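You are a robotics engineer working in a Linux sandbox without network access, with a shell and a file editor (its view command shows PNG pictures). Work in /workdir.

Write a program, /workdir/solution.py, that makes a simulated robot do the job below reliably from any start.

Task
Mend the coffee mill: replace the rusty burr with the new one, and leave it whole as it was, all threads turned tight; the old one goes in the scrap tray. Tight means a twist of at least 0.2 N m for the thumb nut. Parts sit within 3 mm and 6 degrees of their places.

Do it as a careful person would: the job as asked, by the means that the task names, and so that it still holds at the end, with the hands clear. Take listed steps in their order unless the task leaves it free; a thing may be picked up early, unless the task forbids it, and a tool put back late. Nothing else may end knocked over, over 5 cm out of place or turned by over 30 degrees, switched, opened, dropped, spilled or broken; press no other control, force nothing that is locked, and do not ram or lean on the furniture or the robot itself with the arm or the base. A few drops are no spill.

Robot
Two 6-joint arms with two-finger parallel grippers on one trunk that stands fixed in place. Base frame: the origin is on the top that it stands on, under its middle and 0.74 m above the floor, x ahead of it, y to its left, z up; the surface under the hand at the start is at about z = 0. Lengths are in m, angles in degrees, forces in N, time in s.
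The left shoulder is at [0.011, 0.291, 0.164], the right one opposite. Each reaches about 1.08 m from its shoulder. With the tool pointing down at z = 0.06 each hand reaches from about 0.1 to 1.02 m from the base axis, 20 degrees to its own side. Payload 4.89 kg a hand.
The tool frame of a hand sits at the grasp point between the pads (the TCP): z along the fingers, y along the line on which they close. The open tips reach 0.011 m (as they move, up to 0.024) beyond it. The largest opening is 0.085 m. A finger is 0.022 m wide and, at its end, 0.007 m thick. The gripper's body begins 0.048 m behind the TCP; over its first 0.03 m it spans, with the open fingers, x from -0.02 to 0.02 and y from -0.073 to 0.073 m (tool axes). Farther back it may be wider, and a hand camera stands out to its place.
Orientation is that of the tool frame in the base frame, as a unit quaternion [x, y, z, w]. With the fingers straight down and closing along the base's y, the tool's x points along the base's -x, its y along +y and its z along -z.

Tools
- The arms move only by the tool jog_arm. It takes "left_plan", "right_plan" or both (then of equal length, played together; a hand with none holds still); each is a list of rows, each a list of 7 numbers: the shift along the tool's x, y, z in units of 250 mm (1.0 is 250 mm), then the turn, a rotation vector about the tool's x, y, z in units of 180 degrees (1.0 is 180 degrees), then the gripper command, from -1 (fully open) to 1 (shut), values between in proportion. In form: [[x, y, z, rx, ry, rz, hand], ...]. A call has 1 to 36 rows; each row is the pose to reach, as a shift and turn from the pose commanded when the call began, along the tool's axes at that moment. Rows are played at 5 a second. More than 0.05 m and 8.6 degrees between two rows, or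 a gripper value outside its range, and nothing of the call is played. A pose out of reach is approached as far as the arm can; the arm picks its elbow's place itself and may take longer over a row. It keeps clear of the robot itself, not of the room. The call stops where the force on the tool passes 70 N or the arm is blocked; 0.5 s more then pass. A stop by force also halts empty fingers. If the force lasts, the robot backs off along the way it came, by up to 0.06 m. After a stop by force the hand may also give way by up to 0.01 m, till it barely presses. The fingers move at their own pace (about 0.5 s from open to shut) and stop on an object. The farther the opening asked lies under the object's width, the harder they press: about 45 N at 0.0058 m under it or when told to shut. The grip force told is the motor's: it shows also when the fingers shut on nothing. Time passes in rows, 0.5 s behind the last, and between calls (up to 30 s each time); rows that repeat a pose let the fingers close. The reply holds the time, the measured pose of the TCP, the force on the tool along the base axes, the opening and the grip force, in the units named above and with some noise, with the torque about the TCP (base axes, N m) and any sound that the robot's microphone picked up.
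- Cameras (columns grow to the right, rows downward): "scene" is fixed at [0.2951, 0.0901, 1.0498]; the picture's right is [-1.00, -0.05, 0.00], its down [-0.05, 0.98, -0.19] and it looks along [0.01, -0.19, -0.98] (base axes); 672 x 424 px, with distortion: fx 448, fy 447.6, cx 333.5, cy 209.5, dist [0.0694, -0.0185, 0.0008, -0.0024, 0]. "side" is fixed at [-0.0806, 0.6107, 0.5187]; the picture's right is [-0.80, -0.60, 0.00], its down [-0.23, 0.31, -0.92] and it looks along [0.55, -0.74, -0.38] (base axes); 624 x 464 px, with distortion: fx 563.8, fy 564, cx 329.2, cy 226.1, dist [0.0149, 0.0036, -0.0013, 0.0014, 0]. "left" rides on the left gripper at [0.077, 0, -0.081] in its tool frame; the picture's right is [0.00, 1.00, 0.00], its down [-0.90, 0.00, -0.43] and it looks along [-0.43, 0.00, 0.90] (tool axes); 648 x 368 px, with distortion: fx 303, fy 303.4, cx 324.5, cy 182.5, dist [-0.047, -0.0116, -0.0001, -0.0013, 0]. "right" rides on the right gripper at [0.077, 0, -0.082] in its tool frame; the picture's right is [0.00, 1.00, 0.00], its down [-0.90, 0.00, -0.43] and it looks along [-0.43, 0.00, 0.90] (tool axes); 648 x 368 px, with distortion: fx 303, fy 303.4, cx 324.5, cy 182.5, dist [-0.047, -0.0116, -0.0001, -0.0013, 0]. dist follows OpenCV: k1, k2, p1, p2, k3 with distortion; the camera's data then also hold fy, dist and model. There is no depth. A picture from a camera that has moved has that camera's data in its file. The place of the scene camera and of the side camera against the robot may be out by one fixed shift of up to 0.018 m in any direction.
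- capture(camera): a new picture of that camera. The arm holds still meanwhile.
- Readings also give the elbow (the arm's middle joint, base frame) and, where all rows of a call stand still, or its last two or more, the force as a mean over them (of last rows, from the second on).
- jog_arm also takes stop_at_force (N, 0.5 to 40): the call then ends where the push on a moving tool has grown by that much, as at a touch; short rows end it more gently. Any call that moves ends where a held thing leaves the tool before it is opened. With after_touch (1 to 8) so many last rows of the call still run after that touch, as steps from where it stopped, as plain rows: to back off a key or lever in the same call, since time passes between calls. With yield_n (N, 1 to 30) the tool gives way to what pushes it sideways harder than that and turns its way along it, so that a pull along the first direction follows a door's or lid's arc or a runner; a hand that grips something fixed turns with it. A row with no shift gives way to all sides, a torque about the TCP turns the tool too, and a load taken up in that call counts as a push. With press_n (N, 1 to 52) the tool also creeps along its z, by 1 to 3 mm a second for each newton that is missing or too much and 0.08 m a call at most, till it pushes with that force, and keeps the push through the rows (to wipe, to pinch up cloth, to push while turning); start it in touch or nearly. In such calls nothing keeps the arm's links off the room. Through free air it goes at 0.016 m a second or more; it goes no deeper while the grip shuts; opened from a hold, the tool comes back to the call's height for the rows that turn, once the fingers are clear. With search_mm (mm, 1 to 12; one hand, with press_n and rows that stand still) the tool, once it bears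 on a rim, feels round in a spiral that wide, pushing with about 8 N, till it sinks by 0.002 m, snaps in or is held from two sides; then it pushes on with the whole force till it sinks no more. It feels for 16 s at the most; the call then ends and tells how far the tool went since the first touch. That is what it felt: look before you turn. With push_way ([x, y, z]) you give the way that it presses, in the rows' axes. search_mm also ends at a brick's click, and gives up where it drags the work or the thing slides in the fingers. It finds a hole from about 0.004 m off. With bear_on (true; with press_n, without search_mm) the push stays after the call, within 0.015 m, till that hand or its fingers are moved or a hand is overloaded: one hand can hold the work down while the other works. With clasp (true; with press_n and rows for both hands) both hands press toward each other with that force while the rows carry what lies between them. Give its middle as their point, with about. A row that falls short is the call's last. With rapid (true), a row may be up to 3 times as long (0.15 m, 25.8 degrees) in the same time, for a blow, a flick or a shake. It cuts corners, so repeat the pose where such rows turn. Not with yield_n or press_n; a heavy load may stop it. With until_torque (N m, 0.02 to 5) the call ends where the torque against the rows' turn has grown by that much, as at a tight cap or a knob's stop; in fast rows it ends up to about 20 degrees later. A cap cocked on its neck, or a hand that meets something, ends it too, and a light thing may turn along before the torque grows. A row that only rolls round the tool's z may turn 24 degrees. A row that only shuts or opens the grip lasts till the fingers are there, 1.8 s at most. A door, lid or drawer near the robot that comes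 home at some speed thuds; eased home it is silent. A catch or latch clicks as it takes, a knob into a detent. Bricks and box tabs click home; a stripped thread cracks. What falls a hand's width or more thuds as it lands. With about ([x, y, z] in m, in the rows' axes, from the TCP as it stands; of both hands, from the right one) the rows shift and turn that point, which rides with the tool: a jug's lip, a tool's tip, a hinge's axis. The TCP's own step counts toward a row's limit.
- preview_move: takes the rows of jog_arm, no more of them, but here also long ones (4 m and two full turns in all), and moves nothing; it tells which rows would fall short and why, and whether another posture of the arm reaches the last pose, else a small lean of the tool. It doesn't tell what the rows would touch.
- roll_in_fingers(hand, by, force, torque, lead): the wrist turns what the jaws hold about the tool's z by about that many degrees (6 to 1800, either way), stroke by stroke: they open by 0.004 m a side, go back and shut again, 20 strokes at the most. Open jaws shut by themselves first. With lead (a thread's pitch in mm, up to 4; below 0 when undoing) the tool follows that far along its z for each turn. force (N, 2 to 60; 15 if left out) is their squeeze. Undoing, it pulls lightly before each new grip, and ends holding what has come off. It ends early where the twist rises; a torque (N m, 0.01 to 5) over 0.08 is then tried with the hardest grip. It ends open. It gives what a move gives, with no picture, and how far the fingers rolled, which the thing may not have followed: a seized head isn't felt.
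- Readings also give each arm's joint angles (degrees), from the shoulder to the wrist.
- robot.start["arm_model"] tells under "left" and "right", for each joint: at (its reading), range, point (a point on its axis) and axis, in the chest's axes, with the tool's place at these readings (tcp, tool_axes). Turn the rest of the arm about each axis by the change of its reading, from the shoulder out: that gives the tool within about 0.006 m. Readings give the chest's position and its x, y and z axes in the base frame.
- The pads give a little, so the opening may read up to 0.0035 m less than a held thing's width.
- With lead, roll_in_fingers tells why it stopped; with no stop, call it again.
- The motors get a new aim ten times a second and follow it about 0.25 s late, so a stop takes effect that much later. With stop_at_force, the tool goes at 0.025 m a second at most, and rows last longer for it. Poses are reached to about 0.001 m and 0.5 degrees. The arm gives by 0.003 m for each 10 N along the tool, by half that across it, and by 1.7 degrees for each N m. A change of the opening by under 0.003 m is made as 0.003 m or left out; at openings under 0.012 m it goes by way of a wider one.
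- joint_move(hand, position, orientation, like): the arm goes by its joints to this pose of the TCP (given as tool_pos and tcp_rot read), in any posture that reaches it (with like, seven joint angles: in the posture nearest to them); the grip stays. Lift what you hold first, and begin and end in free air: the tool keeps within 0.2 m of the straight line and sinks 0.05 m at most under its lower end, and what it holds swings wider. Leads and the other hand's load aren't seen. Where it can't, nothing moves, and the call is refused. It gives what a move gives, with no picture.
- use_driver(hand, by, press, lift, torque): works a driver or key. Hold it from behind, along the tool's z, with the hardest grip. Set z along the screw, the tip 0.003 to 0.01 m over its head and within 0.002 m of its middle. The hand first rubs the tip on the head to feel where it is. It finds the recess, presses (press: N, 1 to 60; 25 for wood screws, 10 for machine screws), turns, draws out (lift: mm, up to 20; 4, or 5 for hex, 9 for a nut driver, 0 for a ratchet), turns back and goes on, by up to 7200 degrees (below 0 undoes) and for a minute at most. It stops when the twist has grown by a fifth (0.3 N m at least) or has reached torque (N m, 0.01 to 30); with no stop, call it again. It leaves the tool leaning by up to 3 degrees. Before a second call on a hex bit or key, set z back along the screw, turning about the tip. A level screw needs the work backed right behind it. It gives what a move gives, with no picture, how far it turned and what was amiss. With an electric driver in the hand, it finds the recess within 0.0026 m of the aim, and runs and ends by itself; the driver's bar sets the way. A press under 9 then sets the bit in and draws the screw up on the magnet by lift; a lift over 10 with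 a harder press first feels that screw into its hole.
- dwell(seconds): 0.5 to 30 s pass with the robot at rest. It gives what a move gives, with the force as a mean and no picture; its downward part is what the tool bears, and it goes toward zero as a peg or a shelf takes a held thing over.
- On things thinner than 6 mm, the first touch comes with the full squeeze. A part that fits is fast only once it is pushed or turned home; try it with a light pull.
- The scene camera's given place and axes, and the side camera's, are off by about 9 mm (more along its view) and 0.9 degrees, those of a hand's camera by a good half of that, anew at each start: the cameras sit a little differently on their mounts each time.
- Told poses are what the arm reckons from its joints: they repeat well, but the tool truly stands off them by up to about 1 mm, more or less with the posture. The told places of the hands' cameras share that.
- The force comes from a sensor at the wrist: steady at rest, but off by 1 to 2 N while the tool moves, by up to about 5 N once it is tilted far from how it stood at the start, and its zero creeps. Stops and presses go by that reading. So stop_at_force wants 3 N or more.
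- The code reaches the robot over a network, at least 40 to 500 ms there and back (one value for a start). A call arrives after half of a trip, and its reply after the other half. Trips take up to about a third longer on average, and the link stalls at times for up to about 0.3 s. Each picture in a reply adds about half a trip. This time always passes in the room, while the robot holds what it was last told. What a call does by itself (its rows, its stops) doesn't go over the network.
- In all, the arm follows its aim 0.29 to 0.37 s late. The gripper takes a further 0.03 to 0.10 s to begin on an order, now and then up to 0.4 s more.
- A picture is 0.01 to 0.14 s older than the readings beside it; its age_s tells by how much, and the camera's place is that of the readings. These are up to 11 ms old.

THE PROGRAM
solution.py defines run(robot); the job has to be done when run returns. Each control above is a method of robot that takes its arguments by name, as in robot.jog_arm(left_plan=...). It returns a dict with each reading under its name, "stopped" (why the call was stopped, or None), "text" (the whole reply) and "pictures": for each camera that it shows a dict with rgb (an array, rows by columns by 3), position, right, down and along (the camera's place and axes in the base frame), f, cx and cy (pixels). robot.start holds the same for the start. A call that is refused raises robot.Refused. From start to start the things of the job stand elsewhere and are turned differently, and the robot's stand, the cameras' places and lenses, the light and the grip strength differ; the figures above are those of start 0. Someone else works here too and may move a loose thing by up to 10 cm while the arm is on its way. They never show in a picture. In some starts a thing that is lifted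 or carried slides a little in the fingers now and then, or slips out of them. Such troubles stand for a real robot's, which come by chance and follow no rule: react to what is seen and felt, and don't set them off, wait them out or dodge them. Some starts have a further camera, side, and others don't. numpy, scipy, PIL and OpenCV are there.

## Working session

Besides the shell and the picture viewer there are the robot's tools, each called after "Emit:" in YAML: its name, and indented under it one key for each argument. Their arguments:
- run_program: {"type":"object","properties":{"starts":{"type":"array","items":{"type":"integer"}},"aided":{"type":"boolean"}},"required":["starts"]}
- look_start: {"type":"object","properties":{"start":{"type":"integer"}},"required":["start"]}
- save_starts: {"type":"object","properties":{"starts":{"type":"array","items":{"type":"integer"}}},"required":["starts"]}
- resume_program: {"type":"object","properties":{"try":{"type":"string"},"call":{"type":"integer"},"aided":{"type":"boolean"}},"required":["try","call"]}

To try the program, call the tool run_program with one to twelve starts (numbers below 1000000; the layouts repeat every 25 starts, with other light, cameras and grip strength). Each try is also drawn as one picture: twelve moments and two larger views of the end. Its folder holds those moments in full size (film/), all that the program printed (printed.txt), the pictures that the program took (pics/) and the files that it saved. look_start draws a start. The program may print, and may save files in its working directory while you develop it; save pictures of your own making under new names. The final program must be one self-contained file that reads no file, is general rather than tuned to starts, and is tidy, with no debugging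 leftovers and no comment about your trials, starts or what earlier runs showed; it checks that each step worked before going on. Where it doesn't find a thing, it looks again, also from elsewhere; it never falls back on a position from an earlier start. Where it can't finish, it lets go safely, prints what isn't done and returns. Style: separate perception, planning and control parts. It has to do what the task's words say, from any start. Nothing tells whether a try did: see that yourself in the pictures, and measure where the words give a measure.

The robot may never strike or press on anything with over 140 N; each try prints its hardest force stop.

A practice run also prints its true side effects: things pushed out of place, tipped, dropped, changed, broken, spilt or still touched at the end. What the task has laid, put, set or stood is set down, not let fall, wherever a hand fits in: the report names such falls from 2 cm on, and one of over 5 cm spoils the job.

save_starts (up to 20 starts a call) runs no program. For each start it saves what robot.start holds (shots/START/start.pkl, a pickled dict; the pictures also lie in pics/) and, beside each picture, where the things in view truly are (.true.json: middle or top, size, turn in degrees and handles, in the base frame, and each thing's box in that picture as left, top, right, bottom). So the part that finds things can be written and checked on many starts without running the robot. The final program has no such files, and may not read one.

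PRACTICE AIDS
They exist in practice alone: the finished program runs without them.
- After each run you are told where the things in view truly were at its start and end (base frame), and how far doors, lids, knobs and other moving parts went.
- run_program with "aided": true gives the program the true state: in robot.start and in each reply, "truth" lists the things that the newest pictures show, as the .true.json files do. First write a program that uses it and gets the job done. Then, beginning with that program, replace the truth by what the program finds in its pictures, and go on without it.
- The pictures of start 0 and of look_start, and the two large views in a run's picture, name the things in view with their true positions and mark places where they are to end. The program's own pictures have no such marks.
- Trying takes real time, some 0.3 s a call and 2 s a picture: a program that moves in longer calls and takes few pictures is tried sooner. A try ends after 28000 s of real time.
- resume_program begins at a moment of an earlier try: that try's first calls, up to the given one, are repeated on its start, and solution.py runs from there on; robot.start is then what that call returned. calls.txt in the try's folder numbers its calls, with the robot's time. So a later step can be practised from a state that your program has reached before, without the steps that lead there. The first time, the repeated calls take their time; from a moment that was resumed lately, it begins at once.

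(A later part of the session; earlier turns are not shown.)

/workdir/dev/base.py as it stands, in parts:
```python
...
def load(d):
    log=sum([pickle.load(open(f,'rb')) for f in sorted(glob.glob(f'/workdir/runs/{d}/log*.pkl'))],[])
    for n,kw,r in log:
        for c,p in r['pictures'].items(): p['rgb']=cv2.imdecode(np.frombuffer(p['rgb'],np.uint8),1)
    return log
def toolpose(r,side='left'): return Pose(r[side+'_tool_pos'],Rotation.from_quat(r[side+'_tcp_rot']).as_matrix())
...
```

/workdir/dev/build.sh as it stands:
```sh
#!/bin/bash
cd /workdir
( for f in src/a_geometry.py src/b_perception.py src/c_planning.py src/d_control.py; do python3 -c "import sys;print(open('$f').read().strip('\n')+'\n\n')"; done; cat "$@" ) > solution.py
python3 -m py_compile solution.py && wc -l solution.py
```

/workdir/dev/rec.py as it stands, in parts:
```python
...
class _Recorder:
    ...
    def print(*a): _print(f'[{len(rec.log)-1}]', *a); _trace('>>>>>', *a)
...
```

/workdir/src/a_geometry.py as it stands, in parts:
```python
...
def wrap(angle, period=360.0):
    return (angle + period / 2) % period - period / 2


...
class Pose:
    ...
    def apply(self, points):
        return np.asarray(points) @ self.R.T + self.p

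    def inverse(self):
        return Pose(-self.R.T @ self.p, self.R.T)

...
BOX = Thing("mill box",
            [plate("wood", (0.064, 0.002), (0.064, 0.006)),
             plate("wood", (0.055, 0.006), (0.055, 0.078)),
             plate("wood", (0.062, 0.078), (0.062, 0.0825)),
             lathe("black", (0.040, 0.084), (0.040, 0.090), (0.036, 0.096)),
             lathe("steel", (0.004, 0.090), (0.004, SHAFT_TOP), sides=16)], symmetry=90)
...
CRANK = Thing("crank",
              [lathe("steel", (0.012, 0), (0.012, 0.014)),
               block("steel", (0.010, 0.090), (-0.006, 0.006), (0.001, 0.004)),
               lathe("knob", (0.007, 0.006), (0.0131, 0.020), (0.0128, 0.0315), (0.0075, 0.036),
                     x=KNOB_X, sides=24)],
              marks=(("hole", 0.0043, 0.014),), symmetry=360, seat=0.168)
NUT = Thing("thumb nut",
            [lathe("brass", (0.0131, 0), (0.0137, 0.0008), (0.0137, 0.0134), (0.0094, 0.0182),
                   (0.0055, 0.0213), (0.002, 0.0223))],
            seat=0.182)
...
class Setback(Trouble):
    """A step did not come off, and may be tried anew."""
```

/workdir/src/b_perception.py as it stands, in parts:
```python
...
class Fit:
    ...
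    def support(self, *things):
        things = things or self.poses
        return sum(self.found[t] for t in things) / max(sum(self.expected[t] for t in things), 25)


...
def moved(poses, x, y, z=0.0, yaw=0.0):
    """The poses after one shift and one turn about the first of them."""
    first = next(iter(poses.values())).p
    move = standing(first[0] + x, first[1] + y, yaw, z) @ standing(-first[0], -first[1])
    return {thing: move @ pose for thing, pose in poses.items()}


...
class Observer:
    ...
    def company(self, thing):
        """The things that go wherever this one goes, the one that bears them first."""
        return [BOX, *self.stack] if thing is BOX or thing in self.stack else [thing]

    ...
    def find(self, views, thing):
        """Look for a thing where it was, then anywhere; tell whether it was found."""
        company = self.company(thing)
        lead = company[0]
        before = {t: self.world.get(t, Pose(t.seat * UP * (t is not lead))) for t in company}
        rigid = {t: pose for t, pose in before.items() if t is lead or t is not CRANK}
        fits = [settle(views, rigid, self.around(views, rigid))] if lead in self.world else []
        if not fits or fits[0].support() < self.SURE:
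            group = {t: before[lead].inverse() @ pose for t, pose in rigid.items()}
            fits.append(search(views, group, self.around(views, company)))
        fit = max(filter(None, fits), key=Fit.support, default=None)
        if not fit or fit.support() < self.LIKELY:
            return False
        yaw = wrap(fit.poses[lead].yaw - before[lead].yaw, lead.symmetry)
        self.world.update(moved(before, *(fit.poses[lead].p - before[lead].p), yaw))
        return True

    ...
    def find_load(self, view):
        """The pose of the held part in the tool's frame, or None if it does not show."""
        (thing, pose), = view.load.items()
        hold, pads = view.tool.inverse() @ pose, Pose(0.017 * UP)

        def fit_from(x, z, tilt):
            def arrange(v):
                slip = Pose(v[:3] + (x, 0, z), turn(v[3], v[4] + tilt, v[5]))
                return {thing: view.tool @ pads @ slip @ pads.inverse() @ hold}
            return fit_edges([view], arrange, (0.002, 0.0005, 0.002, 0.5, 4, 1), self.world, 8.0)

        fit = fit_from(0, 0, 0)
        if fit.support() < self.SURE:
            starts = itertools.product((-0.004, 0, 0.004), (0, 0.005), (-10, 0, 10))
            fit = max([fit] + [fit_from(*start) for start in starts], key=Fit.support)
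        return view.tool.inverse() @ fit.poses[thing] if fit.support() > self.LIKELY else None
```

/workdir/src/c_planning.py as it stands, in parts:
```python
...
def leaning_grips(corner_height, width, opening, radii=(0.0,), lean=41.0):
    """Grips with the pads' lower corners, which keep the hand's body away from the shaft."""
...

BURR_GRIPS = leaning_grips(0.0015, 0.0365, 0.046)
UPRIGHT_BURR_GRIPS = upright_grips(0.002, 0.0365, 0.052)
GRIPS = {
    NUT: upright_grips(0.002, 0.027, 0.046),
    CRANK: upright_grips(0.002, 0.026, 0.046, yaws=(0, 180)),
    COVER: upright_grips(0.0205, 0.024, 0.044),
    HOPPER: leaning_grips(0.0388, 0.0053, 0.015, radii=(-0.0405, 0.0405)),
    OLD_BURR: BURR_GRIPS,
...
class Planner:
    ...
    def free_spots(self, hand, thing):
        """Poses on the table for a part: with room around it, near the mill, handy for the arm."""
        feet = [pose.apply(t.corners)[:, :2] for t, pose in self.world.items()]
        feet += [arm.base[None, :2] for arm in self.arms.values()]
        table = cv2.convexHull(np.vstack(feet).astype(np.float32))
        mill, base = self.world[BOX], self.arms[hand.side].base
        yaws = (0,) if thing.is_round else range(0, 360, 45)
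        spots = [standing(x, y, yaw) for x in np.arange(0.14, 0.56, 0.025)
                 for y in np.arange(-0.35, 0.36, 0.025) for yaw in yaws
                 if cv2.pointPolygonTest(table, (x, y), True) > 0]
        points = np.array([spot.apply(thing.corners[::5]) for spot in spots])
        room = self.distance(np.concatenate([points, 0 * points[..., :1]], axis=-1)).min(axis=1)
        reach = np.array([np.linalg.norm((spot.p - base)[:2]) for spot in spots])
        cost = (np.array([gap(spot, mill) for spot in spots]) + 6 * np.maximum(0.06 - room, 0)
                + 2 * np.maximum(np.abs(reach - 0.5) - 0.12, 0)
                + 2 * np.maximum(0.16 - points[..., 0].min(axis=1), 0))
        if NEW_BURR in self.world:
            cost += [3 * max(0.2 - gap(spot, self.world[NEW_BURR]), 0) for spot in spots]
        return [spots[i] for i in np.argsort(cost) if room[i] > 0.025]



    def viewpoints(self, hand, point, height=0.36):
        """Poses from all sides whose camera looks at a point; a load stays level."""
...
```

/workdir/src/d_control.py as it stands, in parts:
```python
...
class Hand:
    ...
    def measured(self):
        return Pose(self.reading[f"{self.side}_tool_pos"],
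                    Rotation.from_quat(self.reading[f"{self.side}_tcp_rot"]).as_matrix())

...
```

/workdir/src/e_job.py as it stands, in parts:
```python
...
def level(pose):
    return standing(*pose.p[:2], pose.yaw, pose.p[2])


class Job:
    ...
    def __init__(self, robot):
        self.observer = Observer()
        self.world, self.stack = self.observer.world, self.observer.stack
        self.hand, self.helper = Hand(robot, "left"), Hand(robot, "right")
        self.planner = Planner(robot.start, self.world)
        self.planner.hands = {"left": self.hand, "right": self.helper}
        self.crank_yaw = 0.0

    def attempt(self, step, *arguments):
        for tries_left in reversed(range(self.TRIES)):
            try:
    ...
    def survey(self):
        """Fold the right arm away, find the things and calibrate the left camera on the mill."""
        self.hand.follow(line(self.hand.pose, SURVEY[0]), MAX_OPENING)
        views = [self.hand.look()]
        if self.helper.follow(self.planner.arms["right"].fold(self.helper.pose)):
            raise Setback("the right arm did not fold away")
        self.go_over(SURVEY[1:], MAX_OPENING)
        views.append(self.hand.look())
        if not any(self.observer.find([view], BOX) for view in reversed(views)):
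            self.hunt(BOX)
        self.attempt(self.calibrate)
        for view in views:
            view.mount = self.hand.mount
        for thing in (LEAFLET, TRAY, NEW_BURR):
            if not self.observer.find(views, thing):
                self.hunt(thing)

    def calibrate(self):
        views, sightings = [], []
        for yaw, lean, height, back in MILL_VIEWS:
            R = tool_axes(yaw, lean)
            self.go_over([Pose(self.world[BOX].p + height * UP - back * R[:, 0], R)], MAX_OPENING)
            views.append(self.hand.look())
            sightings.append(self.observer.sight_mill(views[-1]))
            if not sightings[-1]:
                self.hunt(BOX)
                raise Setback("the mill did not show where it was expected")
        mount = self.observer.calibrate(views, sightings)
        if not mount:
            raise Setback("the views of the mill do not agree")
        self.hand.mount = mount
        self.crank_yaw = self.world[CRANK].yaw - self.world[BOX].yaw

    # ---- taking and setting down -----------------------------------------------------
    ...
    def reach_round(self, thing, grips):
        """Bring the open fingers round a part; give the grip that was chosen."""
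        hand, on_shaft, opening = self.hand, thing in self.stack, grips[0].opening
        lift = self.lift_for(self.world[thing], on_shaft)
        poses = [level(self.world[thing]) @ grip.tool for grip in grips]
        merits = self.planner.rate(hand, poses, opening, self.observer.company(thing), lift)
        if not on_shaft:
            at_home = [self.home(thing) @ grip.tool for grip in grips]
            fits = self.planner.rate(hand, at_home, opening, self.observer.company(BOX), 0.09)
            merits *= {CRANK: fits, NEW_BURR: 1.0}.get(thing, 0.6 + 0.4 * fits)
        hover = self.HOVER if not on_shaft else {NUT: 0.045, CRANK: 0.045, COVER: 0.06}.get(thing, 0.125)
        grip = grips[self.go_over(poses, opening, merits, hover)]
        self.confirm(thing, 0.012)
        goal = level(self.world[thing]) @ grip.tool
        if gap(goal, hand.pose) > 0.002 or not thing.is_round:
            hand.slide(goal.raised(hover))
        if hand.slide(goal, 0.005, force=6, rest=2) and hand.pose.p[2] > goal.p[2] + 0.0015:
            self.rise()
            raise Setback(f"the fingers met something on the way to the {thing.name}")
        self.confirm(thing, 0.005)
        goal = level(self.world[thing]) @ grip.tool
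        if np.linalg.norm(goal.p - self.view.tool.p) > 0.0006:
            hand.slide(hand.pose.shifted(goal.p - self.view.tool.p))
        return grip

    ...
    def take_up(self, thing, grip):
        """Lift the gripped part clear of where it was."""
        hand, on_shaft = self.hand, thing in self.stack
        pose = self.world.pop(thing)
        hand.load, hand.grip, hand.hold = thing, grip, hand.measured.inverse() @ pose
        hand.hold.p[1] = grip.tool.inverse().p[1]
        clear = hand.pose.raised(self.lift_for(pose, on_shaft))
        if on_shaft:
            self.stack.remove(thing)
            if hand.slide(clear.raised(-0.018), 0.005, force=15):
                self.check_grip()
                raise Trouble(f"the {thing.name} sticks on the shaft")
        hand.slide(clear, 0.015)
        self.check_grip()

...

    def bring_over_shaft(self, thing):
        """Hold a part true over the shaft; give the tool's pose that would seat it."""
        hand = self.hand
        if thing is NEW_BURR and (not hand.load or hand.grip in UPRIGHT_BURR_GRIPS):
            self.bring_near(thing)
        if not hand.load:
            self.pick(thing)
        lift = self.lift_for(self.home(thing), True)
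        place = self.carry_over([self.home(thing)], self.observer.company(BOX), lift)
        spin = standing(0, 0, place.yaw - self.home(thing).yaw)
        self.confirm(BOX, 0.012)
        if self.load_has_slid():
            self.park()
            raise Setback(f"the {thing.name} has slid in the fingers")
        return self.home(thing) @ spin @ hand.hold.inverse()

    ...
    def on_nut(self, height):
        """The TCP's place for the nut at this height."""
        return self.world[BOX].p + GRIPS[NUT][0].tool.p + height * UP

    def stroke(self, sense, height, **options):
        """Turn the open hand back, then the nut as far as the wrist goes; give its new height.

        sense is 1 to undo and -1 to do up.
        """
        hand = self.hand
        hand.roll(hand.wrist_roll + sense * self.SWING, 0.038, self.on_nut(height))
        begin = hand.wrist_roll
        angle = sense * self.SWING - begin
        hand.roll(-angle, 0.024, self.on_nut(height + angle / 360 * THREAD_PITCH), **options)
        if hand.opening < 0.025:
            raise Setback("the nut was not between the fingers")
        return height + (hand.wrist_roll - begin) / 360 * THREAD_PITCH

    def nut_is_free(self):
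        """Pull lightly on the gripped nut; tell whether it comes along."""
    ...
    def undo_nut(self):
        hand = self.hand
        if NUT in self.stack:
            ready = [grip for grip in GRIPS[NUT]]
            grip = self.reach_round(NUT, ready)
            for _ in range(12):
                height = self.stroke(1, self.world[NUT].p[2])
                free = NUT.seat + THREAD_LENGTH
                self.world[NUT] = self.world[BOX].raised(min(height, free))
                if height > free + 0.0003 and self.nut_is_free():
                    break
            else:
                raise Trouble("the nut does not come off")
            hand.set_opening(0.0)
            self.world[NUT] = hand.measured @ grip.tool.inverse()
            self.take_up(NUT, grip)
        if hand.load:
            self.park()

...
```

```bash
cd /workdir && python3 - <<'EOF'
def sub(f,*pairs):
    s=open(f).read()
    for a,b in pairs:
        assert s.count(a)==1,(a,s.count(a))
        s=s.replace(a,b)
    open(f,'w').write(s)
open('dev/sub.py','w').write('''def sub(f,*pairs):
    f='/workdir/src/'+{'a':'a_geometry','b':'b_perception','c':'c_planning','d':'d_control','e':'e_job'}[f]+'.py' if len(f)==1 else f
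    s=open(f).read()
    for a,b in pairs:
        assert s.count(a)==1,(a,s.count(a))
        s=s.replace(a,b)
    open(f,'w').write(s)
''')
exec(open('dev/sub.py').read())
sub('b',('''        fit = max(filter(None, fits), key=Fit.support, default=None)
''','''        fit = max(filter(None, fits), key=lambda f: f.support() + 0.15 * (f is fits[0]), default=None)
'''),
('''            fit = max([fit] + [fit_from(*start) for start in starts], key=Fit.support)
        return view.tool.inverse() @ fit.poses[thing] if fit.support() > self.LIKELY else None''',
'''            fit = max([fit] + [fit_from(*start) for start in starts], key=Fit.support)
        return view.tool.inverse() @ fit.poses[thing] if fit.support() > 0.6 else None'''))
sub('c',('leaning_grips(0.0015, 0.0365, 0.046)','leaning_grips(0.0015, 0.0365, 0.042)'),('''if room[i] > 0.025]



''','''if room[i] > 0.025]

'''))
sub('e',('''        self.crank_yaw = 0.0

''','''        self.crank_yaw = 0.0
        self.view = None

'''),
('''        self.attempt(self.calibrate)
''','''        views += self.attempt(self.calibrate)
'''),
('''self.world[CRANK].yaw - self.world[BOX].yaw
''','''self.world[CRANK].yaw - self.world[BOX].yaw + 4
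        return views
'''),
('> 0.0006:','> 0.001:'),
('''        pose = self.world.pop(thing)
''','''        pose = level(self.world.pop(thing))
'''),
('''            ready = [grip for grip in GRIPS[NUT]]
            grip = self.reach_round(NUT, ready)''','''            grip = self.reach_round(NUT, GRIPS[NUT])'''),
('''            raise Setback("the nut was not between the fingers")
''','''            raise Setback("the nut was not between the fingers")
        felt = 0.7 * (hand.measured.p - self.on_nut(height))
        self.world.update(moved({t: self.world[t] for t in self.observer.company(BOX)}, *felt[:2]))
'''))
EOF
dev/build.sh src/e_job.py dev/rec.py
```

```text
1657 solution.py
```

Emit:
run_program:
  starts: [0,1,3,4,5,6,7,8,11,13,16,17]
  aided: true

```text
start 0: the program ran to its end; ended at 346 s after 164 calls; force stops 0; side effects: lapmill hopper is still touched; picture: runs/012_start0/film.png
truly, at the start (base frame, m): coffee mill box middle [0.381, -0.091, 0.096], turned -53.0 degrees; new burr middle [0.244, -0.097, 0.014], turned -157.0 degrees; mill hopper middle [0.381, -0.091, 0.116], turned -53.0 degrees; hopper cover middle [0.381, -0.091, 0.152], turned -53.0 degrees; mill crank middle [0.406, -0.125, 0.186], turned -53.0 degrees; thumb nut middle [0.381, -0.091, 0.193], turned -53.0 degrees; scrap tray top [0.31, 0.18, 0.004], turned -90.0 degrees; leaflet middle [0.611, -0.25, 0.133], turned -97.0 degrees; scrap tray middle [0.31, 0.18, 0.011], turned -90.0 degrees
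truly, at the end (base frame, m): coffee mill box middle [0.381, -0.091, 0.096], turned -53.0 degrees; new burr middle [0.38, -0.091, 0.104], turned -151.0 degrees; mill hopper middle [0.482, 0.002, 0.322], turned 25.0 degrees; hopper cover middle [0.19, 0.05, 0.017], turned -75.0 degrees; mill crank middle [0.483, 0.125, 0.019], turned 0.0 degrees; thumb nut middle [0.49, 0.051, 0.011], turned 98.0 degrees; rusty burr middle [0.309, 0.181, 0.018], turned -105.0 degrees; scrap tray top [0.31, 0.18, 0.004], turned -90.0 degrees; leaflet middle [0.611, -0.25, 0.133], turned -97.0 degrees
[143] Trying again: the mill box did not show where it was expected.
[147] Trying again: the mill box did not show where it was expected.
[151] Trying again: the mill box did not show where it was expected.
[155] Trying again: the mill box did not show where it was expected.
[159] Trying again: the mill box did not show where it was expected.
[163] Stopped: the mill box did not show where it was expected. Not done: put the hopper on; put the cover on; put the crank on; start the thumb nut; tighten the thumb nut.

start 1: the program ran to its end; ended at 584 s after 288 calls; force stops 0; side effects: none; picture: runs/012_start1/film.png
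truly, at the start (base frame, m): coffee mill box middle [0.386, -0.182, 0.096], turned -52.0 degrees; new burr middle [0.336, -0.321, 0.014], turned 129.0 degrees; mill hopper middle [0.386, -0.182, 0.116], turned -52.0 degrees; hopper cover middle [0.386, -0.182, 0.152], turned -52.0 degrees; mill crank middle [0.412, -0.215, 0.186], turned -52.0 degrees; thumb nut middle [0.386, -0.182, 0.193], turned -52.0 degrees; scrap tray top [0.36, 0.13, 0.004], turned -90.0 degrees; leaflet middle [0.687, -0.252, 0.133], turned -84.0 degrees; scrap tray middle [0.36, 0.13, 0.011], turned -90.0 degrees
truly, at the end (base frame, m): coffee mill box middle [0.386, -0.183, 0.096], turned -52.0 degrees; new burr middle [0.387, -0.184, 0.104], turned 142.0 degrees; mill hopper middle [0.386, -0.185, 0.116], turned -50.0 degrees; hopper cover middle [0.386, -0.183, 0.151], turned -53.0 degrees; mill crank middle [0.41, -0.217, 0.186], turned -55.0 degrees; thumb nut middle [0.386, -0.183, 0.193], turned 73.0 degrees; rusty burr middle [0.361, 0.13, 0.018], turned -103.0 degrees; scrap tray top [0.36, 0.13, 0.004], turned -90.0 degrees; leaflet middle [0.687, -0.252, 0.133], turned -84.0 degrees
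[115] Trying again: the new burr slipped from the fingers.
[143] Trying again: the new burr did not go down to its seat.
[149] Trying again: the new burr did not go down to its seat.
[175] Trying again: the hopper has slid in the fingers.
[191] Trying again: the hopper has slid in the fingers.
[219] Trying again: the cover did not go down to its seat.
[287] The mill is mended.

start 3: the program ran to its end; ended at 244 s after 118 calls; force stops 0; side effects: none; picture: runs/012_start3/film.png
truly, at the start (base frame, m): coffee mill box middle [0.173, -0.205, 0.096], turned -83.0 degrees; new burr middle [0.17, -0.333, 0.014], turned -76.0 degrees; mill hopper middle [0.173, -0.205, 0.116], turned -83.0 degrees; hopper cover middle [0.173, -0.205, 0.152], turned -83.0 degrees; mill crank middle [0.178, -0.247, 0.186], turned -83.0 degrees; thumb nut middle [0.173, -0.205, 0.193], turned -83.0 degrees; scrap tray top [0.16, 0.13, 0.004], turned -90.0 degrees; leaflet middle [0.429, -0.11, 0.133], turned -73.0 degrees
truly, at the end (base frame, m): coffee mill box middle [0.173, -0.205, 0.096], turned -83.0 degrees; new burr middle [0.216, -0.351, 0.014], turned -91.0 degrees; mill hopper middle [0.267, 0.274, 0.026], turned -91.0 degrees; hopper cover middle [0.365, 0.175, 0.017], turned -75.0 degrees; mill crank middle [0.245, -0.105, 0.019], turned -45.0 degrees; thumb nut middle [0.19, -0.025, 0.011], turned 22.0 degrees; rusty burr middle [0.161, 0.129, 0.018], turned -135.0 degrees; scrap tray top [0.16, 0.13, 0.004], turned -90.0 degrees; leaflet middle [0.429, -0.11, 0.133], turned -73.0 degrees
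[117] Stopped: the left arm has no clear way. Not done: put the new burr on; put the hopper on; put the cover on; put the crank on; start the thumb nut; tighten the thumb nut.

start 4: the program ran to its end; ended at 287 s after 142 calls; force stops 0; side effects: none; picture: runs/012_start4/film.png
truly, at the start (base frame, m): coffee mill box middle [0.189, -0.14, 0.096], turned -94.0 degrees; new burr middle [0.332, -0.251, 0.014], turned -90.0 degrees; mill hopper middle [0.189, -0.14, 0.116], turned -94.0 degrees; hopper cover middle [0.189, -0.14, 0.152], turned -94.0 degrees; mill crank middle [0.186, -0.182, 0.186], turned -94.0 degrees; thumb nut middle [0.189, -0.14, 0.193], turned -94.0 degrees; scrap tray top [0.26, 0.18, 0.004], turned -90.0 degrees; leaflet middle [0.549, -0.251, 0.133], turned -92.0 degrees
truly, at the end (base frame, m): coffee mill box middle [0.189, -0.14, 0.096], turned -93.0 degrees; new burr middle [0.274, -0.181, 0.019], turned 1.0 degrees; mill hopper middle [0.389, -0.076, 0.026], turned -77.0 degrees; hopper cover middle [0.416, 0.075, 0.017], turned -90.0 degrees; mill crank middle [0.2, 0.025, 0.019], turned 180.0 degrees; thumb nut middle [0.316, -0.026, 0.011], turned 12.0 degrees; rusty burr middle [0.26, 0.181, 0.018], turned -91.0 degrees; scrap tray top [0.26, 0.18, 0.004], turned -90.0 degrees; leaflet middle [0.549, -0.251, 0.133], turned -92.0 degrees
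[116] Trying again: the new burr slipped from the fingers.
[125] Trying again: the fingers did not close on the new burr as they should.
[131] Trying again: the new burr did not show where it was expected.
[137] Trying again: the new burr did not show where it was expected.
[141] Trying again: the new burr did not show where it was expected.
[141] Stopped: the left arm has no clear way. Not done: put the new burr on; put the hopper on; put the cover on; put the crank on; start the thumb nut; tighten the thumb nut.

start 5: the program ran to its end; ended at 279 s after 150 calls; force stops 0; side effects: lapmill hopper is still touched; picture: runs/012_start5/film.png
truly, at the start (base frame, m): coffee mill box middle [0.377, -0.014, 0.096], turned -94.0 degrees; new burr middle [0.272, -0.3, 0.014], turned 130.0 degrees; mill hopper middle [0.377, -0.014, 0.116], turned -94.0 degrees; hopper cover middle [0.377, -0.014, 0.152], turned -94.0 degrees; mill crank middle [0.374, -0.056, 0.186], turned -94.0 degrees; thumb nut middle [0.377, -0.014, 0.193], turned -94.0 degrees; scrap tray top [0.31, 0.18, 0.004], turned -90.0 degrees; leaflet middle [0.661, -0.068, 0.133], turned -86.0 degrees
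truly, at the end (base frame, m): coffee mill box middle [0.377, -0.014, 0.096], turned -94.0 degrees; new burr middle [0.377, -0.015, 0.104], turned 127.0 degrees; mill hopper middle [0.301, 0.1, 0.322], turned -73.0 degrees; hopper cover middle [0.466, 0.2, 0.017], turned -45.0 degrees; mill crank middle [0.2, 0.025, 0.019], turned 180.0 degrees; thumb nut middle [0.242, -0.097, 0.011], turned -7.0 degrees; rusty burr middle [0.309, 0.179, 0.018], turned -74.0 degrees; scrap tray top [0.31, 0.18, 0.004], turned -90.0 degrees; scrap tray middle [0.31, 0.18, 0.011], turned -90.0 degrees
[129] Trying again: the mill box did not show where it was expected.
[133] Trying again: the mill box did not show where it was expected.
[137] Trying again: the mill box did not show where it was expected.
[141] Trying again: the mill box did not show where it was expected.
[145] Trying again: the mill box did not show where it was expected.
[149] Stopped: the mill box did not show where it was expected. Not done: put the hopper on; put the cover on; put the crank on; start the thumb nut; tighten the thumb nut.

start 6: the program ran to its end; ended at 349 s after 157 calls; force stops 0; side effects: lapmill hopper is still touched; picture: runs/012_start6/film.png
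truly, at the start (base frame, m): coffee mill box middle [0.29, -0.137, 0.096], turned -119.0 degrees; new burr middle [0.192, -0.359, 0.014], turned 125.0 degrees; mill hopper middle [0.29, -0.137, 0.116], turned -119.0 degrees; hopper cover middle [0.29, -0.137, 0.152], turned -119.0 degrees; mill crank middle [0.27, -0.174, 0.186], turned -119.0 degrees; thumb nut middle [0.29, -0.137, 0.193], turned -119.0 degrees; scrap tray top [0.26, 0.18, 0.004], turned -90.0 degrees; leaflet middle [0.526, -0.069, 0.133], turned -81.0 degrees
truly, at the end (base frame, m): coffee mill box middle [0.29, -0.138, 0.096], turned -119.0 degrees; new burr middle [0.29, -0.138, 0.104], turned 123.0 degrees; mill hopper middle [0.384, -0.036, 0.322], turned -98.0 degrees; hopper cover middle [0.415, 0.227, 0.017], turned -135.0 degrees; mill crank middle [0.141, -0.142, 0.019], turned -90.0 degrees; thumb nut middle [0.239, 0.025, 0.011], turned -8.0 degrees; rusty burr middle [0.259, 0.179, 0.018], turned -120.0 degrees; scrap tray top [0.26, 0.18, 0.004], turned -90.0 degrees; leaflet middle [0.526, -0.069, 0.133], turned -81.0 degrees; scrap tray middle [0.26, 0.18, 0.011], turned -90.0 degrees
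[130] Trying again: the mill box did not show where it was expected.
[134] Trying again: the mill box did not show where it was expected.
[140] Trying again: the hopper did not go down to its seat.
[146] Trying again: the hopper did not go down to its seat.
[152] Trying again: the hopper did not go down to its seat.
[156] Stopped: the mill box did not show where it was expected. Not done: put the hopper on; put the cover on; put the crank on; start the thumb nut; tighten the thumb nut.

start 7: the program ran to its end; ended at 342 s after 157 calls; force stops 0; side effects: none; picture: runs/012_start7/film.png
truly, at the start (base frame, m): coffee mill box middle [0.363, -0.077, 0.096], turned -92.0 degrees; new burr middle [0.233, -0.155, 0.014], turned 2.0 degrees; mill hopper middle [0.363, -0.077, 0.116], turned -92.0 degrees; hopper cover middle [0.363, -0.077, 0.152], turned -92.0 degrees; mill crank middle [0.362, -0.119, 0.186], turned -92.0 degrees; thumb nut middle [0.363, -0.077, 0.193], turned -92.0 degrees; scrap tray top [0.31, 0.28, 0.004], turned -90.0 degrees; leaflet middle [0.588, -0.08, 0.133], turned -94.0 degrees
truly, at the end (base frame, m): coffee mill box middle [0.363, -0.077, 0.096], turned -92.0 degrees; new burr middle [0.363, -0.077, 0.104], turned 13.0 degrees; mill hopper middle [0.371, 0.334, 0.039], turned -177.0 degrees; hopper cover middle [0.165, 0.05, 0.017], turned -135.0 degrees; mill crank middle [0.415, 0.115, 0.019], turned 90.0 degrees; thumb nut middle [0.29, 0.074, 0.011], turned -18.0 degrees; rusty burr middle [0.303, 0.281, 0.018], turned -45.0 degrees; scrap tray top [0.303, 0.281, 0.004], turned -88.0 degrees; scrap tray middle [0.303, 0.281, 0.011], turned -88.0 degrees
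[87] Trying again: the hopper slipped from the fingers.
[111] Trying again: the new burr slipped from the fingers.
[133] Trying again: the fingers met something on the way to the hopper.
[138] Trying again: the fingers met something on the way to the hopper.
[143] Trying again: the fingers met something on the way to the hopper.
[147] Trying again: the fingers met something on the way to the hopper.
[152] Trying again: the fingers met something on the way to the hopper.
[156] Stopped: the fingers met something on the way to the hopper. Not done: put the hopper on; put the cover on; put the crank on; start the thumb nut; tighten the thumb nut.

start 8: the program ran to its end; ended at 335 s after 170 calls; force stops 0; side effects: lapmill hopper is still touched; picture: runs/012_start8/film.png
truly, at the start (base frame, m): coffee mill box middle [0.239, -0.248, 0.096], turned -93.0 degrees; new burr middle [0.198, -0.4, 0.014], turned -76.0 degrees; mill hopper middle [0.239, -0.248, 0.116], turned -93.0 degrees; hopper cover middle [0.239, -0.248, 0.152], turned -93.0 degrees; mill crank middle [0.237, -0.289, 0.186], turned -93.0 degrees; thumb nut middle [0.239, -0.248, 0.193], turned -93.0 degrees; scrap tray top [0.26, 0.13, 0.004], turned -90.0 degrees; leaflet middle [0.52, -0.146, 0.133], turned -73.0 degrees
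truly, at the end (base frame, m): coffee mill box middle [0.24, -0.248, 0.096], turned -93.0 degrees; new burr middle [0.24, -0.247, 0.104], turned 56.0 degrees; mill hopper middle [0.207, -0.124, 0.32], turned -137.0 degrees; hopper cover middle [0.14, -0.099, 0.017], turned 179.0 degrees; mill crank middle [0.315, -0.084, 0.019], turned 90.0 degrees; thumb nut middle [0.239, -0.076, 0.011], turned -3.0 degrees; rusty burr middle [0.261, 0.13, 0.018], turned -165.0 degrees; scrap tray top [0.26, 0.13, 0.004], turned -90.0 degrees; leaflet middle [0.52, -0.146, 0.133], turned -73.0 degrees
[149] Trying again: the mill box did not show where it was expected.
[153] Trying again: the mill box did not show where it was expected.
[157] Trying again: the mill box did not show where it was expected.
[161] Trying again: the mill box did not show where it was expected.
[165] Trying again: the mill box did not show where it was expected.
[169] Stopped: the mill box did not show where it was expected. Not done: put the hopper on; put the cover on; put the crank on; start the thumb nut; tighten the thumb nut.

start 11: the program ran to its end; ended at 382 s after 171 calls; force stops 0; side effects: lapmill hopper is still touched; picture: runs/012_start11/film.png
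truly, at the start (base frame, m): coffee mill box middle [0.2, -0.182, 0.096], turned -77.0 degrees; new burr middle [0.217, -0.347, 0.014], turned -151.0 degrees; mill hopper middle [0.2, -0.182, 0.116], turned -77.0 degrees; hopper cover middle [0.2, -0.182, 0.152], turned -77.0 degrees; mill crank middle [0.21, -0.222, 0.186], turned -77.0 degrees; thumb nut middle [0.2, -0.182, 0.193], turned -77.0 degrees; scrap tray top [0.26, 0.23, 0.004], turned -90.0 degrees; leaflet middle [0.48, -0.18, 0.133], turned -81.0 degrees
truly, at the end (base frame, m): coffee mill box middle [0.2, -0.182, 0.096], turned -77.0 degrees; new burr middle [0.2, -0.183, 0.104], turned -108.0 degrees; mill hopper middle [0.198, -0.053, 0.322], turned -80.0 degrees; hopper cover middle [0.44, 0.149, 0.017], turned -60.0 degrees; mill crank middle [0.318, 0.054, 0.019], turned 45.0 degrees; thumb nut middle [0.19, 0.0, 0.011], turned 37.0 degrees; rusty burr middle [0.261, 0.229, 0.018], turned -104.0 degrees; scrap tray top [0.26, 0.23, 0.004], turned -90.0 degrees; leaflet middle [0.48, -0.18, 0.133], turned -81.0 degrees
[129] Trying again: the new burr did not go down to its seat.
[150] Trying again: the mill box did not show where it was expected.
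[154] Trying again: the mill box did not show where it was expected.
[158] Trying again: the mill box did not show where it was expected.
[162] Trying again: the mill box did not show where it was expected.
[166] Trying again: the mill box did not show where it was expected.
[170] Stopped: the mill box did not show where it was expected. Not done: put the hopper on; put the cover on; put the crank on; start the thumb nut; tighten the thumb nut.

start 13: the program ran to its end; ended at 365 s after 170 calls; force stops 0; side effects: none; picture: runs/012_start13/film.png
truly, at the start (base frame, m): coffee mill box middle [0.146, -0.064, 0.096], turned -87.0 degrees; new burr middle [0.303, -0.325, 0.014], turned 66.0 degrees; mill hopper middle [0.146, -0.064, 0.116], turned -87.0 degrees; hopper cover middle [0.146, -0.064, 0.152], turned -87.0 degrees; mill crank middle [0.148, -0.106, 0.186], turned -87.0 degrees; thumb nut middle [0.146, -0.064, 0.193], turned -87.0 degrees; scrap tray top [0.21, 0.18, 0.004], turned -90.0 degrees; leaflet middle [0.458, -0.254, 0.133], turned -94.0 degrees
truly, at the end (base frame, m): coffee mill box middle [0.146, -0.064, 0.096], turned -87.0 degrees; new burr middle [0.145, -0.064, 0.104], turned -37.0 degrees; mill hopper middle [0.145, -0.064, 0.116], turned -89.0 degrees; hopper cover middle [0.145, -0.064, 0.152], turned -88.0 degrees; mill crank middle [0.238, -0.202, 0.019], turned -132.0 degrees; thumb nut middle [0.315, 0.0, 0.011], turned 70.0 degrees; rusty burr middle [0.21, 0.179, 0.018], turned -75.0 degrees; scrap tray top [0.21, 0.18, 0.004], turned -90.0 degrees; leaflet middle [0.458, -0.254, 0.133], turned -94.0 degrees
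[169] Trying again: the crank has moved.
[169] Stopped: the left arm has no clear way. Not done: put the crank on; start the thumb nut; tighten the thumb nut.

start 16: the program ran to its end; ended at 314 s after 157 calls; force stops 0; side effects: lapmill hopper is still touched; picture: runs/012_start16/film.png
truly, at the start (base frame, m): coffee mill box middle [0.348, -0.181, 0.096], turned -125.0 degrees; new burr middle [0.29, -0.31, 0.014], turned 83.0 degrees; mill hopper middle [0.348, -0.181, 0.116], turned -125.0 degrees; hopper cover middle [0.348, -0.181, 0.152], turned -125.0 degrees; mill crank middle [0.324, -0.215, 0.186], turned -125.0 degrees; thumb nut middle [0.348, -0.181, 0.193], turned -125.0 degrees; scrap tray top [0.31, 0.13, 0.004], turned -90.0 degrees; leaflet middle [0.594, -0.194, 0.133], turned -94.0 degrees; scrap tray middle [0.31, 0.13, 0.011], turned -90.0 degrees
truly, at the end (base frame, m): coffee mill box middle [0.348, -0.18, 0.096], turned -125.0 degrees; new burr middle [0.347, -0.18, 0.104], turned 167.0 degrees; mill hopper middle [0.478, -0.147, 0.321], turned -89.0 degrees; hopper cover middle [0.416, -0.025, 0.017], turned -135.0 degrees; mill crank middle [0.238, -0.022, 0.019], turned 135.0 degrees; thumb nut middle [0.215, -0.125, 0.011], turned -93.0 degrees; rusty burr middle [0.309, 0.129, 0.018], turned 165.0 degrees; scrap tray top [0.31, 0.13, 0.004], turned -90.0 degrees; leaflet middle [0.594, -0.194, 0.133], turned -94.0 degrees
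[140] Trying again: the mill box did not show where it was expected.
[142] Trying again: the mill box has moved.
[144] Trying again: the mill box has moved.
[148] Trying again: the mill box did not show where it was expected.
[152] Trying again: the mill box did not show where it was expected.
[156] Stopped: the mill box did not show where it was expected. Not done: put the hopper on; put the cover on; put the crank on; start the thumb nut; tighten the thumb nut.

start 17: the program ran to its end; ended at 268 s after 132 calls; force stops 0; side effects: lapmill hopper is still touched; picture: runs/012_start17/film.png
truly, at the start (base frame, m): coffee mill box middle [0.252, -0.063, 0.096], turned -151.0 degrees; new burr middle [0.205, -0.402, 0.014], turned -124.0 degrees; mill hopper middle [0.252, -0.063, 0.116], turned -151.0 degrees; hopper cover middle [0.252, -0.063, 0.152], turned -151.0 degrees; mill crank middle [0.216, -0.083, 0.186], turned -151.0 degrees; thumb nut middle [0.252, -0.063, 0.193], turned -151.0 degrees; scrap tray top [0.26, 0.23, 0.004], turned -90.0 degrees; leaflet middle [0.505, -0.174, 0.133], turned -80.0 degrees
truly, at the end (base frame, m): coffee mill box middle [0.253, -0.064, 0.096], turned -151.0 degrees; new burr middle [0.253, -0.064, 0.104], turned -141.0 degrees; mill hopper middle [0.53, 0.092, 0.301], turned -129.0 degrees; hopper cover middle [0.14, -0.2, 0.017], turned -150.0 degrees; mill crank middle [0.29, -0.241, 0.019], turned -91.0 degrees; thumb nut middle [0.365, 0.1, 0.011], turned -33.0 degrees; rusty burr middle [0.259, 0.23, 0.018], turned 166.0 degrees; scrap tray top [0.26, 0.23, 0.004], turned -90.0 degrees; leaflet middle [0.505, -0.174, 0.133], turned -80.0 degrees; scrap tray middle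 [0.26, 0.23, 0.011], turned -90.0 degrees
[123] Trying again: the hopper has moved.
[130] Stopped: the left arm has no clear way. Not done: put the hopper on; put the cover on; put the crank on; start the thumb nut; tighten the thumb nut.
```

```bash
cd /workdir && cat > dev/ev.py <<'EOF'
exec(open('/workdir/dev/base.py').read())
def rawload(d): return sum([pickle.load(open(f,'rb')) for f in sorted(glob.glob(f'/workdir/runs/{d}/log*.pkl'))],[])
def events(d):
    log=rawload(d); last={}; held=None; out=[]
    for i,(n,kw,r) in enumerate(log):
        if 'left_tool_pos' in r: tool=toolpose(r); w=r['left_gripper_width']; g=r['left_grasp_force']
        ch='/'.join(c for c in r.get('chain',[])[-3:])
        extra=[l[:140] for l in r.get('text','').split('\n') if any(k in l for k in ('sound','thud','left the','leaves','heard','crack','blocked'))]
        if extra and i: out.append(f'  {i} {ch} TEXT {extra} w{w}')
        for t in r.get('truth',[]):
            if 'centre' not in t: continue
            c=np.array(t['centre']); nm=t['name']; loc=tool.inverse().apply(c); inh=g>20 and w>0.002 and np.linalg.norm(loc)<0.075
            cur=(c,t['tilt'],t['yaw'],loc,inh,i,tool)
            if nm in last:
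                c0,t0,y0,l0,h0,i0,tl0=last[nm]; mv=np.linalg.norm(c-c0); dl=loc-l0
                if h0 and inh and (mv>0.0025 or abs(t['tilt']-t0)>=3) and (np.linalg.norm(dl)>0.0022 or abs(t['tilt']-t0)>=3):
                    out.append(f'  {i} {ch} SLIDE {nm} {np.round(dl*1e3,0).tolist()} tilt {t0}->{t["tilt"]} w{w}')
                elif h0 and not inh and mv>0.004: out.append(f'  {i} {ch} DROP {nm} from {c0.tolist()} to {c.tolist()} tilt {t["tilt"]} tool {np.round(tool.p,3).tolist()}')
                elif not h0 and (mv>0.006 or abs(t['tilt']-t0)>8): out.append(f'  {i0}..{i} {ch} MOVED {nm} {c0.tolist()} by {np.round((c-c0)*1e3).tolist()} yaw {wrap(t["yaw"]-y0):.0f} tilt {t["tilt"]}')
            last[nm]=cur
    return out
if __name__=='__main__':
    for d in sorted(os.listdir('/workdir/runs')):
        if any(d==a or (a.isdigit() and d.startswith(a)) for a in sys.argv[1:]):
            e=events(d)
            if e: print(d); print('\n'.join(e))
EOF
python3 dev/ev.py 012 | sed 's/bring_over_shaft/bos/; s/\.0\b//g'
```

```text
012_start0
  57 park/set_down/slide SLIDE mill crank [1, -0, -4] tilt 5->0 w0.026
012_start1
  53 park/carry_over/go_over SLIDE mill crank [-0, 1, 2] tilt 6->8 w0.0259
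  55 park/set_down/slide SLIDE mill crank [-0, -1, -0] tilt 8->3 w0.0259
  56 park/set_down/slide SLIDE mill crank [0, 1, -3] tilt 3->0 w0.0259
  81 pick/take_up/slide SLIDE mill hopper [-0, 1, 2] tilt 0->2 w0.005
  83 park/carry_over/go_over SLIDE mill hopper [-5, 0, 1] tilt 2->3 w0.0036
  112 park/carry_over/go_over TEXT ['heard: thud', 'stopped in row 4 (left hand): the held thing left the tool; the commanded pose is now the measured one'] w0
  112 park/carry_over/go_over DROP new burr from [0.337, -0.322, 0.074] to [0.34, -0.32, 0.014] tilt 0 tool [0.338, -0.32, 0.221]
  167 bos/carry_over/go_over SLIDE mill hopper [-3, -1, 2] tilt 0->4 w0.004
  185 park/carry_over/go_over SLIDE mill hopper [-1, -1, 2] tilt 1->3 w0.004
  242 put_on/let_go/set_opening DROP mill crank from [0.414, -0.213, 0.187] to [0.415, -0.214, 0.183] tilt 7 tool [0.386, -0.183, 0.191]
012_start11
  56 park/set_down/slide SLIDE mill crank [1, 1, -4] tilt 6->0 w0.026
012_start13
  56 park/set_down/slide SLIDE mill crank [-1, -0, 1] tilt 7->2 w0.026
  167..168 pick/reach_round/go_over MOVED mill crank [0.26, -0.155, 0.019] by [-22, -47, 0] yaw 3 tilt 0
012_start16
  55 park/set_down/slide SLIDE mill crank [0, -0, 1] tilt 7->1 w0.026
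012_start17
  55 park/set_down/slide SLIDE mill crank [-1, -1, -3] tilt 5->0 w0.026
  121..122 pick/reach_round/slide MOVED mill hopper [0.465, 0.127, 0.026] by [66, -33, 0] yaw 3 tilt 0
012_start3
  54 park/set_down/slide SLIDE mill crank [-0, -0, -1] tilt 7->2 w0.026
  84 park/set_down/slide SLIDE mill hopper [0, -1, 0] tilt 1->10 w0.0048
  86 set_down/let_go/set_opening DROP mill hopper from [0.267, 0.273, 0.031] to [0.267, 0.274, 0.026] tilt 0 tool [0.289, 0.308, 0.069]
012_start4
  56 park/set_down/slide SLIDE mill crank [-1, 0, -6] tilt 7->0 w0.026
  109 bos/carry_over/go_over TEXT ['stopped in row 3 (left hand): the held thing left the tool; the commanded pose is now the measured one'] w0
  109 bos/carry_over/go_over DROP new burr from [0.331, -0.252, 0.074] to [0.294, -0.187, 0.019] tilt 90 tool [0.337, -0.249, 0.18]
  122..123 bring_near/pick/set_opening MOVED new burr [0.294, -0.187, 0.019] by [4, 7, 0] yaw -28 tilt 89
  124 bring_near/pick/set_opening DROP new burr from [0.298, -0.18, 0.019] to [0.275, -0.181, 0.019] tilt 90 tool [0.29, -0.18, 0.025]
012_start5
  39 park/set_down/slide SLIDE thumb nut [0, -0, -0] tilt 0->10 w0.0257
  55 park/set_down/slide SLIDE mill crank [-0, -1, -1] tilt 6->3 w0.026
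  56 park/set_down/slide SLIDE mill crank [-0, 0, -2] tilt 3->0 w0.026
012_start6
  37 park/carry_over/go_over SLIDE thumb nut [-1, -0, 2] tilt 0->0 w0.0256
  56 park/set_down/slide SLIDE mill crank [-1, -1, -4] tilt 6->0 w0.026
012_start7
  54 park/carry_over/go_over SLIDE mill crank [0, 0, 3] tilt 7->10 w0.026
  56 park/set_down/slide SLIDE mill crank [-0, 0, -1] tilt 10->3 w0.026
  57 park/set_down/slide SLIDE mill crank [0, -1, -2] tilt 3->0 w0.026
  84 park/carry_over/go_over TEXT ['heard: thud', 'stopped in row 18 (left hand): the held thing left the tool; the commanded pose is now the measured one'] w0
  84 park/carry_over/go_over DROP mill hopper from [0.364, -0.076, 0.24] to [0.375, 0.316, 0.04] tilt 158 tool [0.453, 0.265, 0.125]
  83..84 park/carry_over/go_over MOVED scrap tray [0.31, 0.28, 0.011] by [-7, 1, 0] yaw 2 tilt 0
  84..85 go_over/check_grip/stand_still MOVED mill hopper [0.375, 0.316, 0.04] by [-5, 11, -1] yaw -1 tilt 160
  96 scrap_old_burr/carry_over/go_over SLIDE rusty burr [-1, -0, 0] tilt 0->3 w0.0356
  108 pick/take_up/slide TEXT ['stopped in row 4 (left hand): the held thing left the tool; the commanded pose is now the measured one'] w0
  131..132 pick/reach_round/slide MOVED mill hopper [0.37, 0.327, 0.039] by [-2, 6, 0] yaw -6 tilt 161
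012_start8
  56 park/set_down/slide SLIDE mill crank [0, -0, -0] tilt 7->4 w0.026
  57 park/set_down/slide SLIDE mill crank [-0, -0, -3] tilt 4->1 w0.026
```

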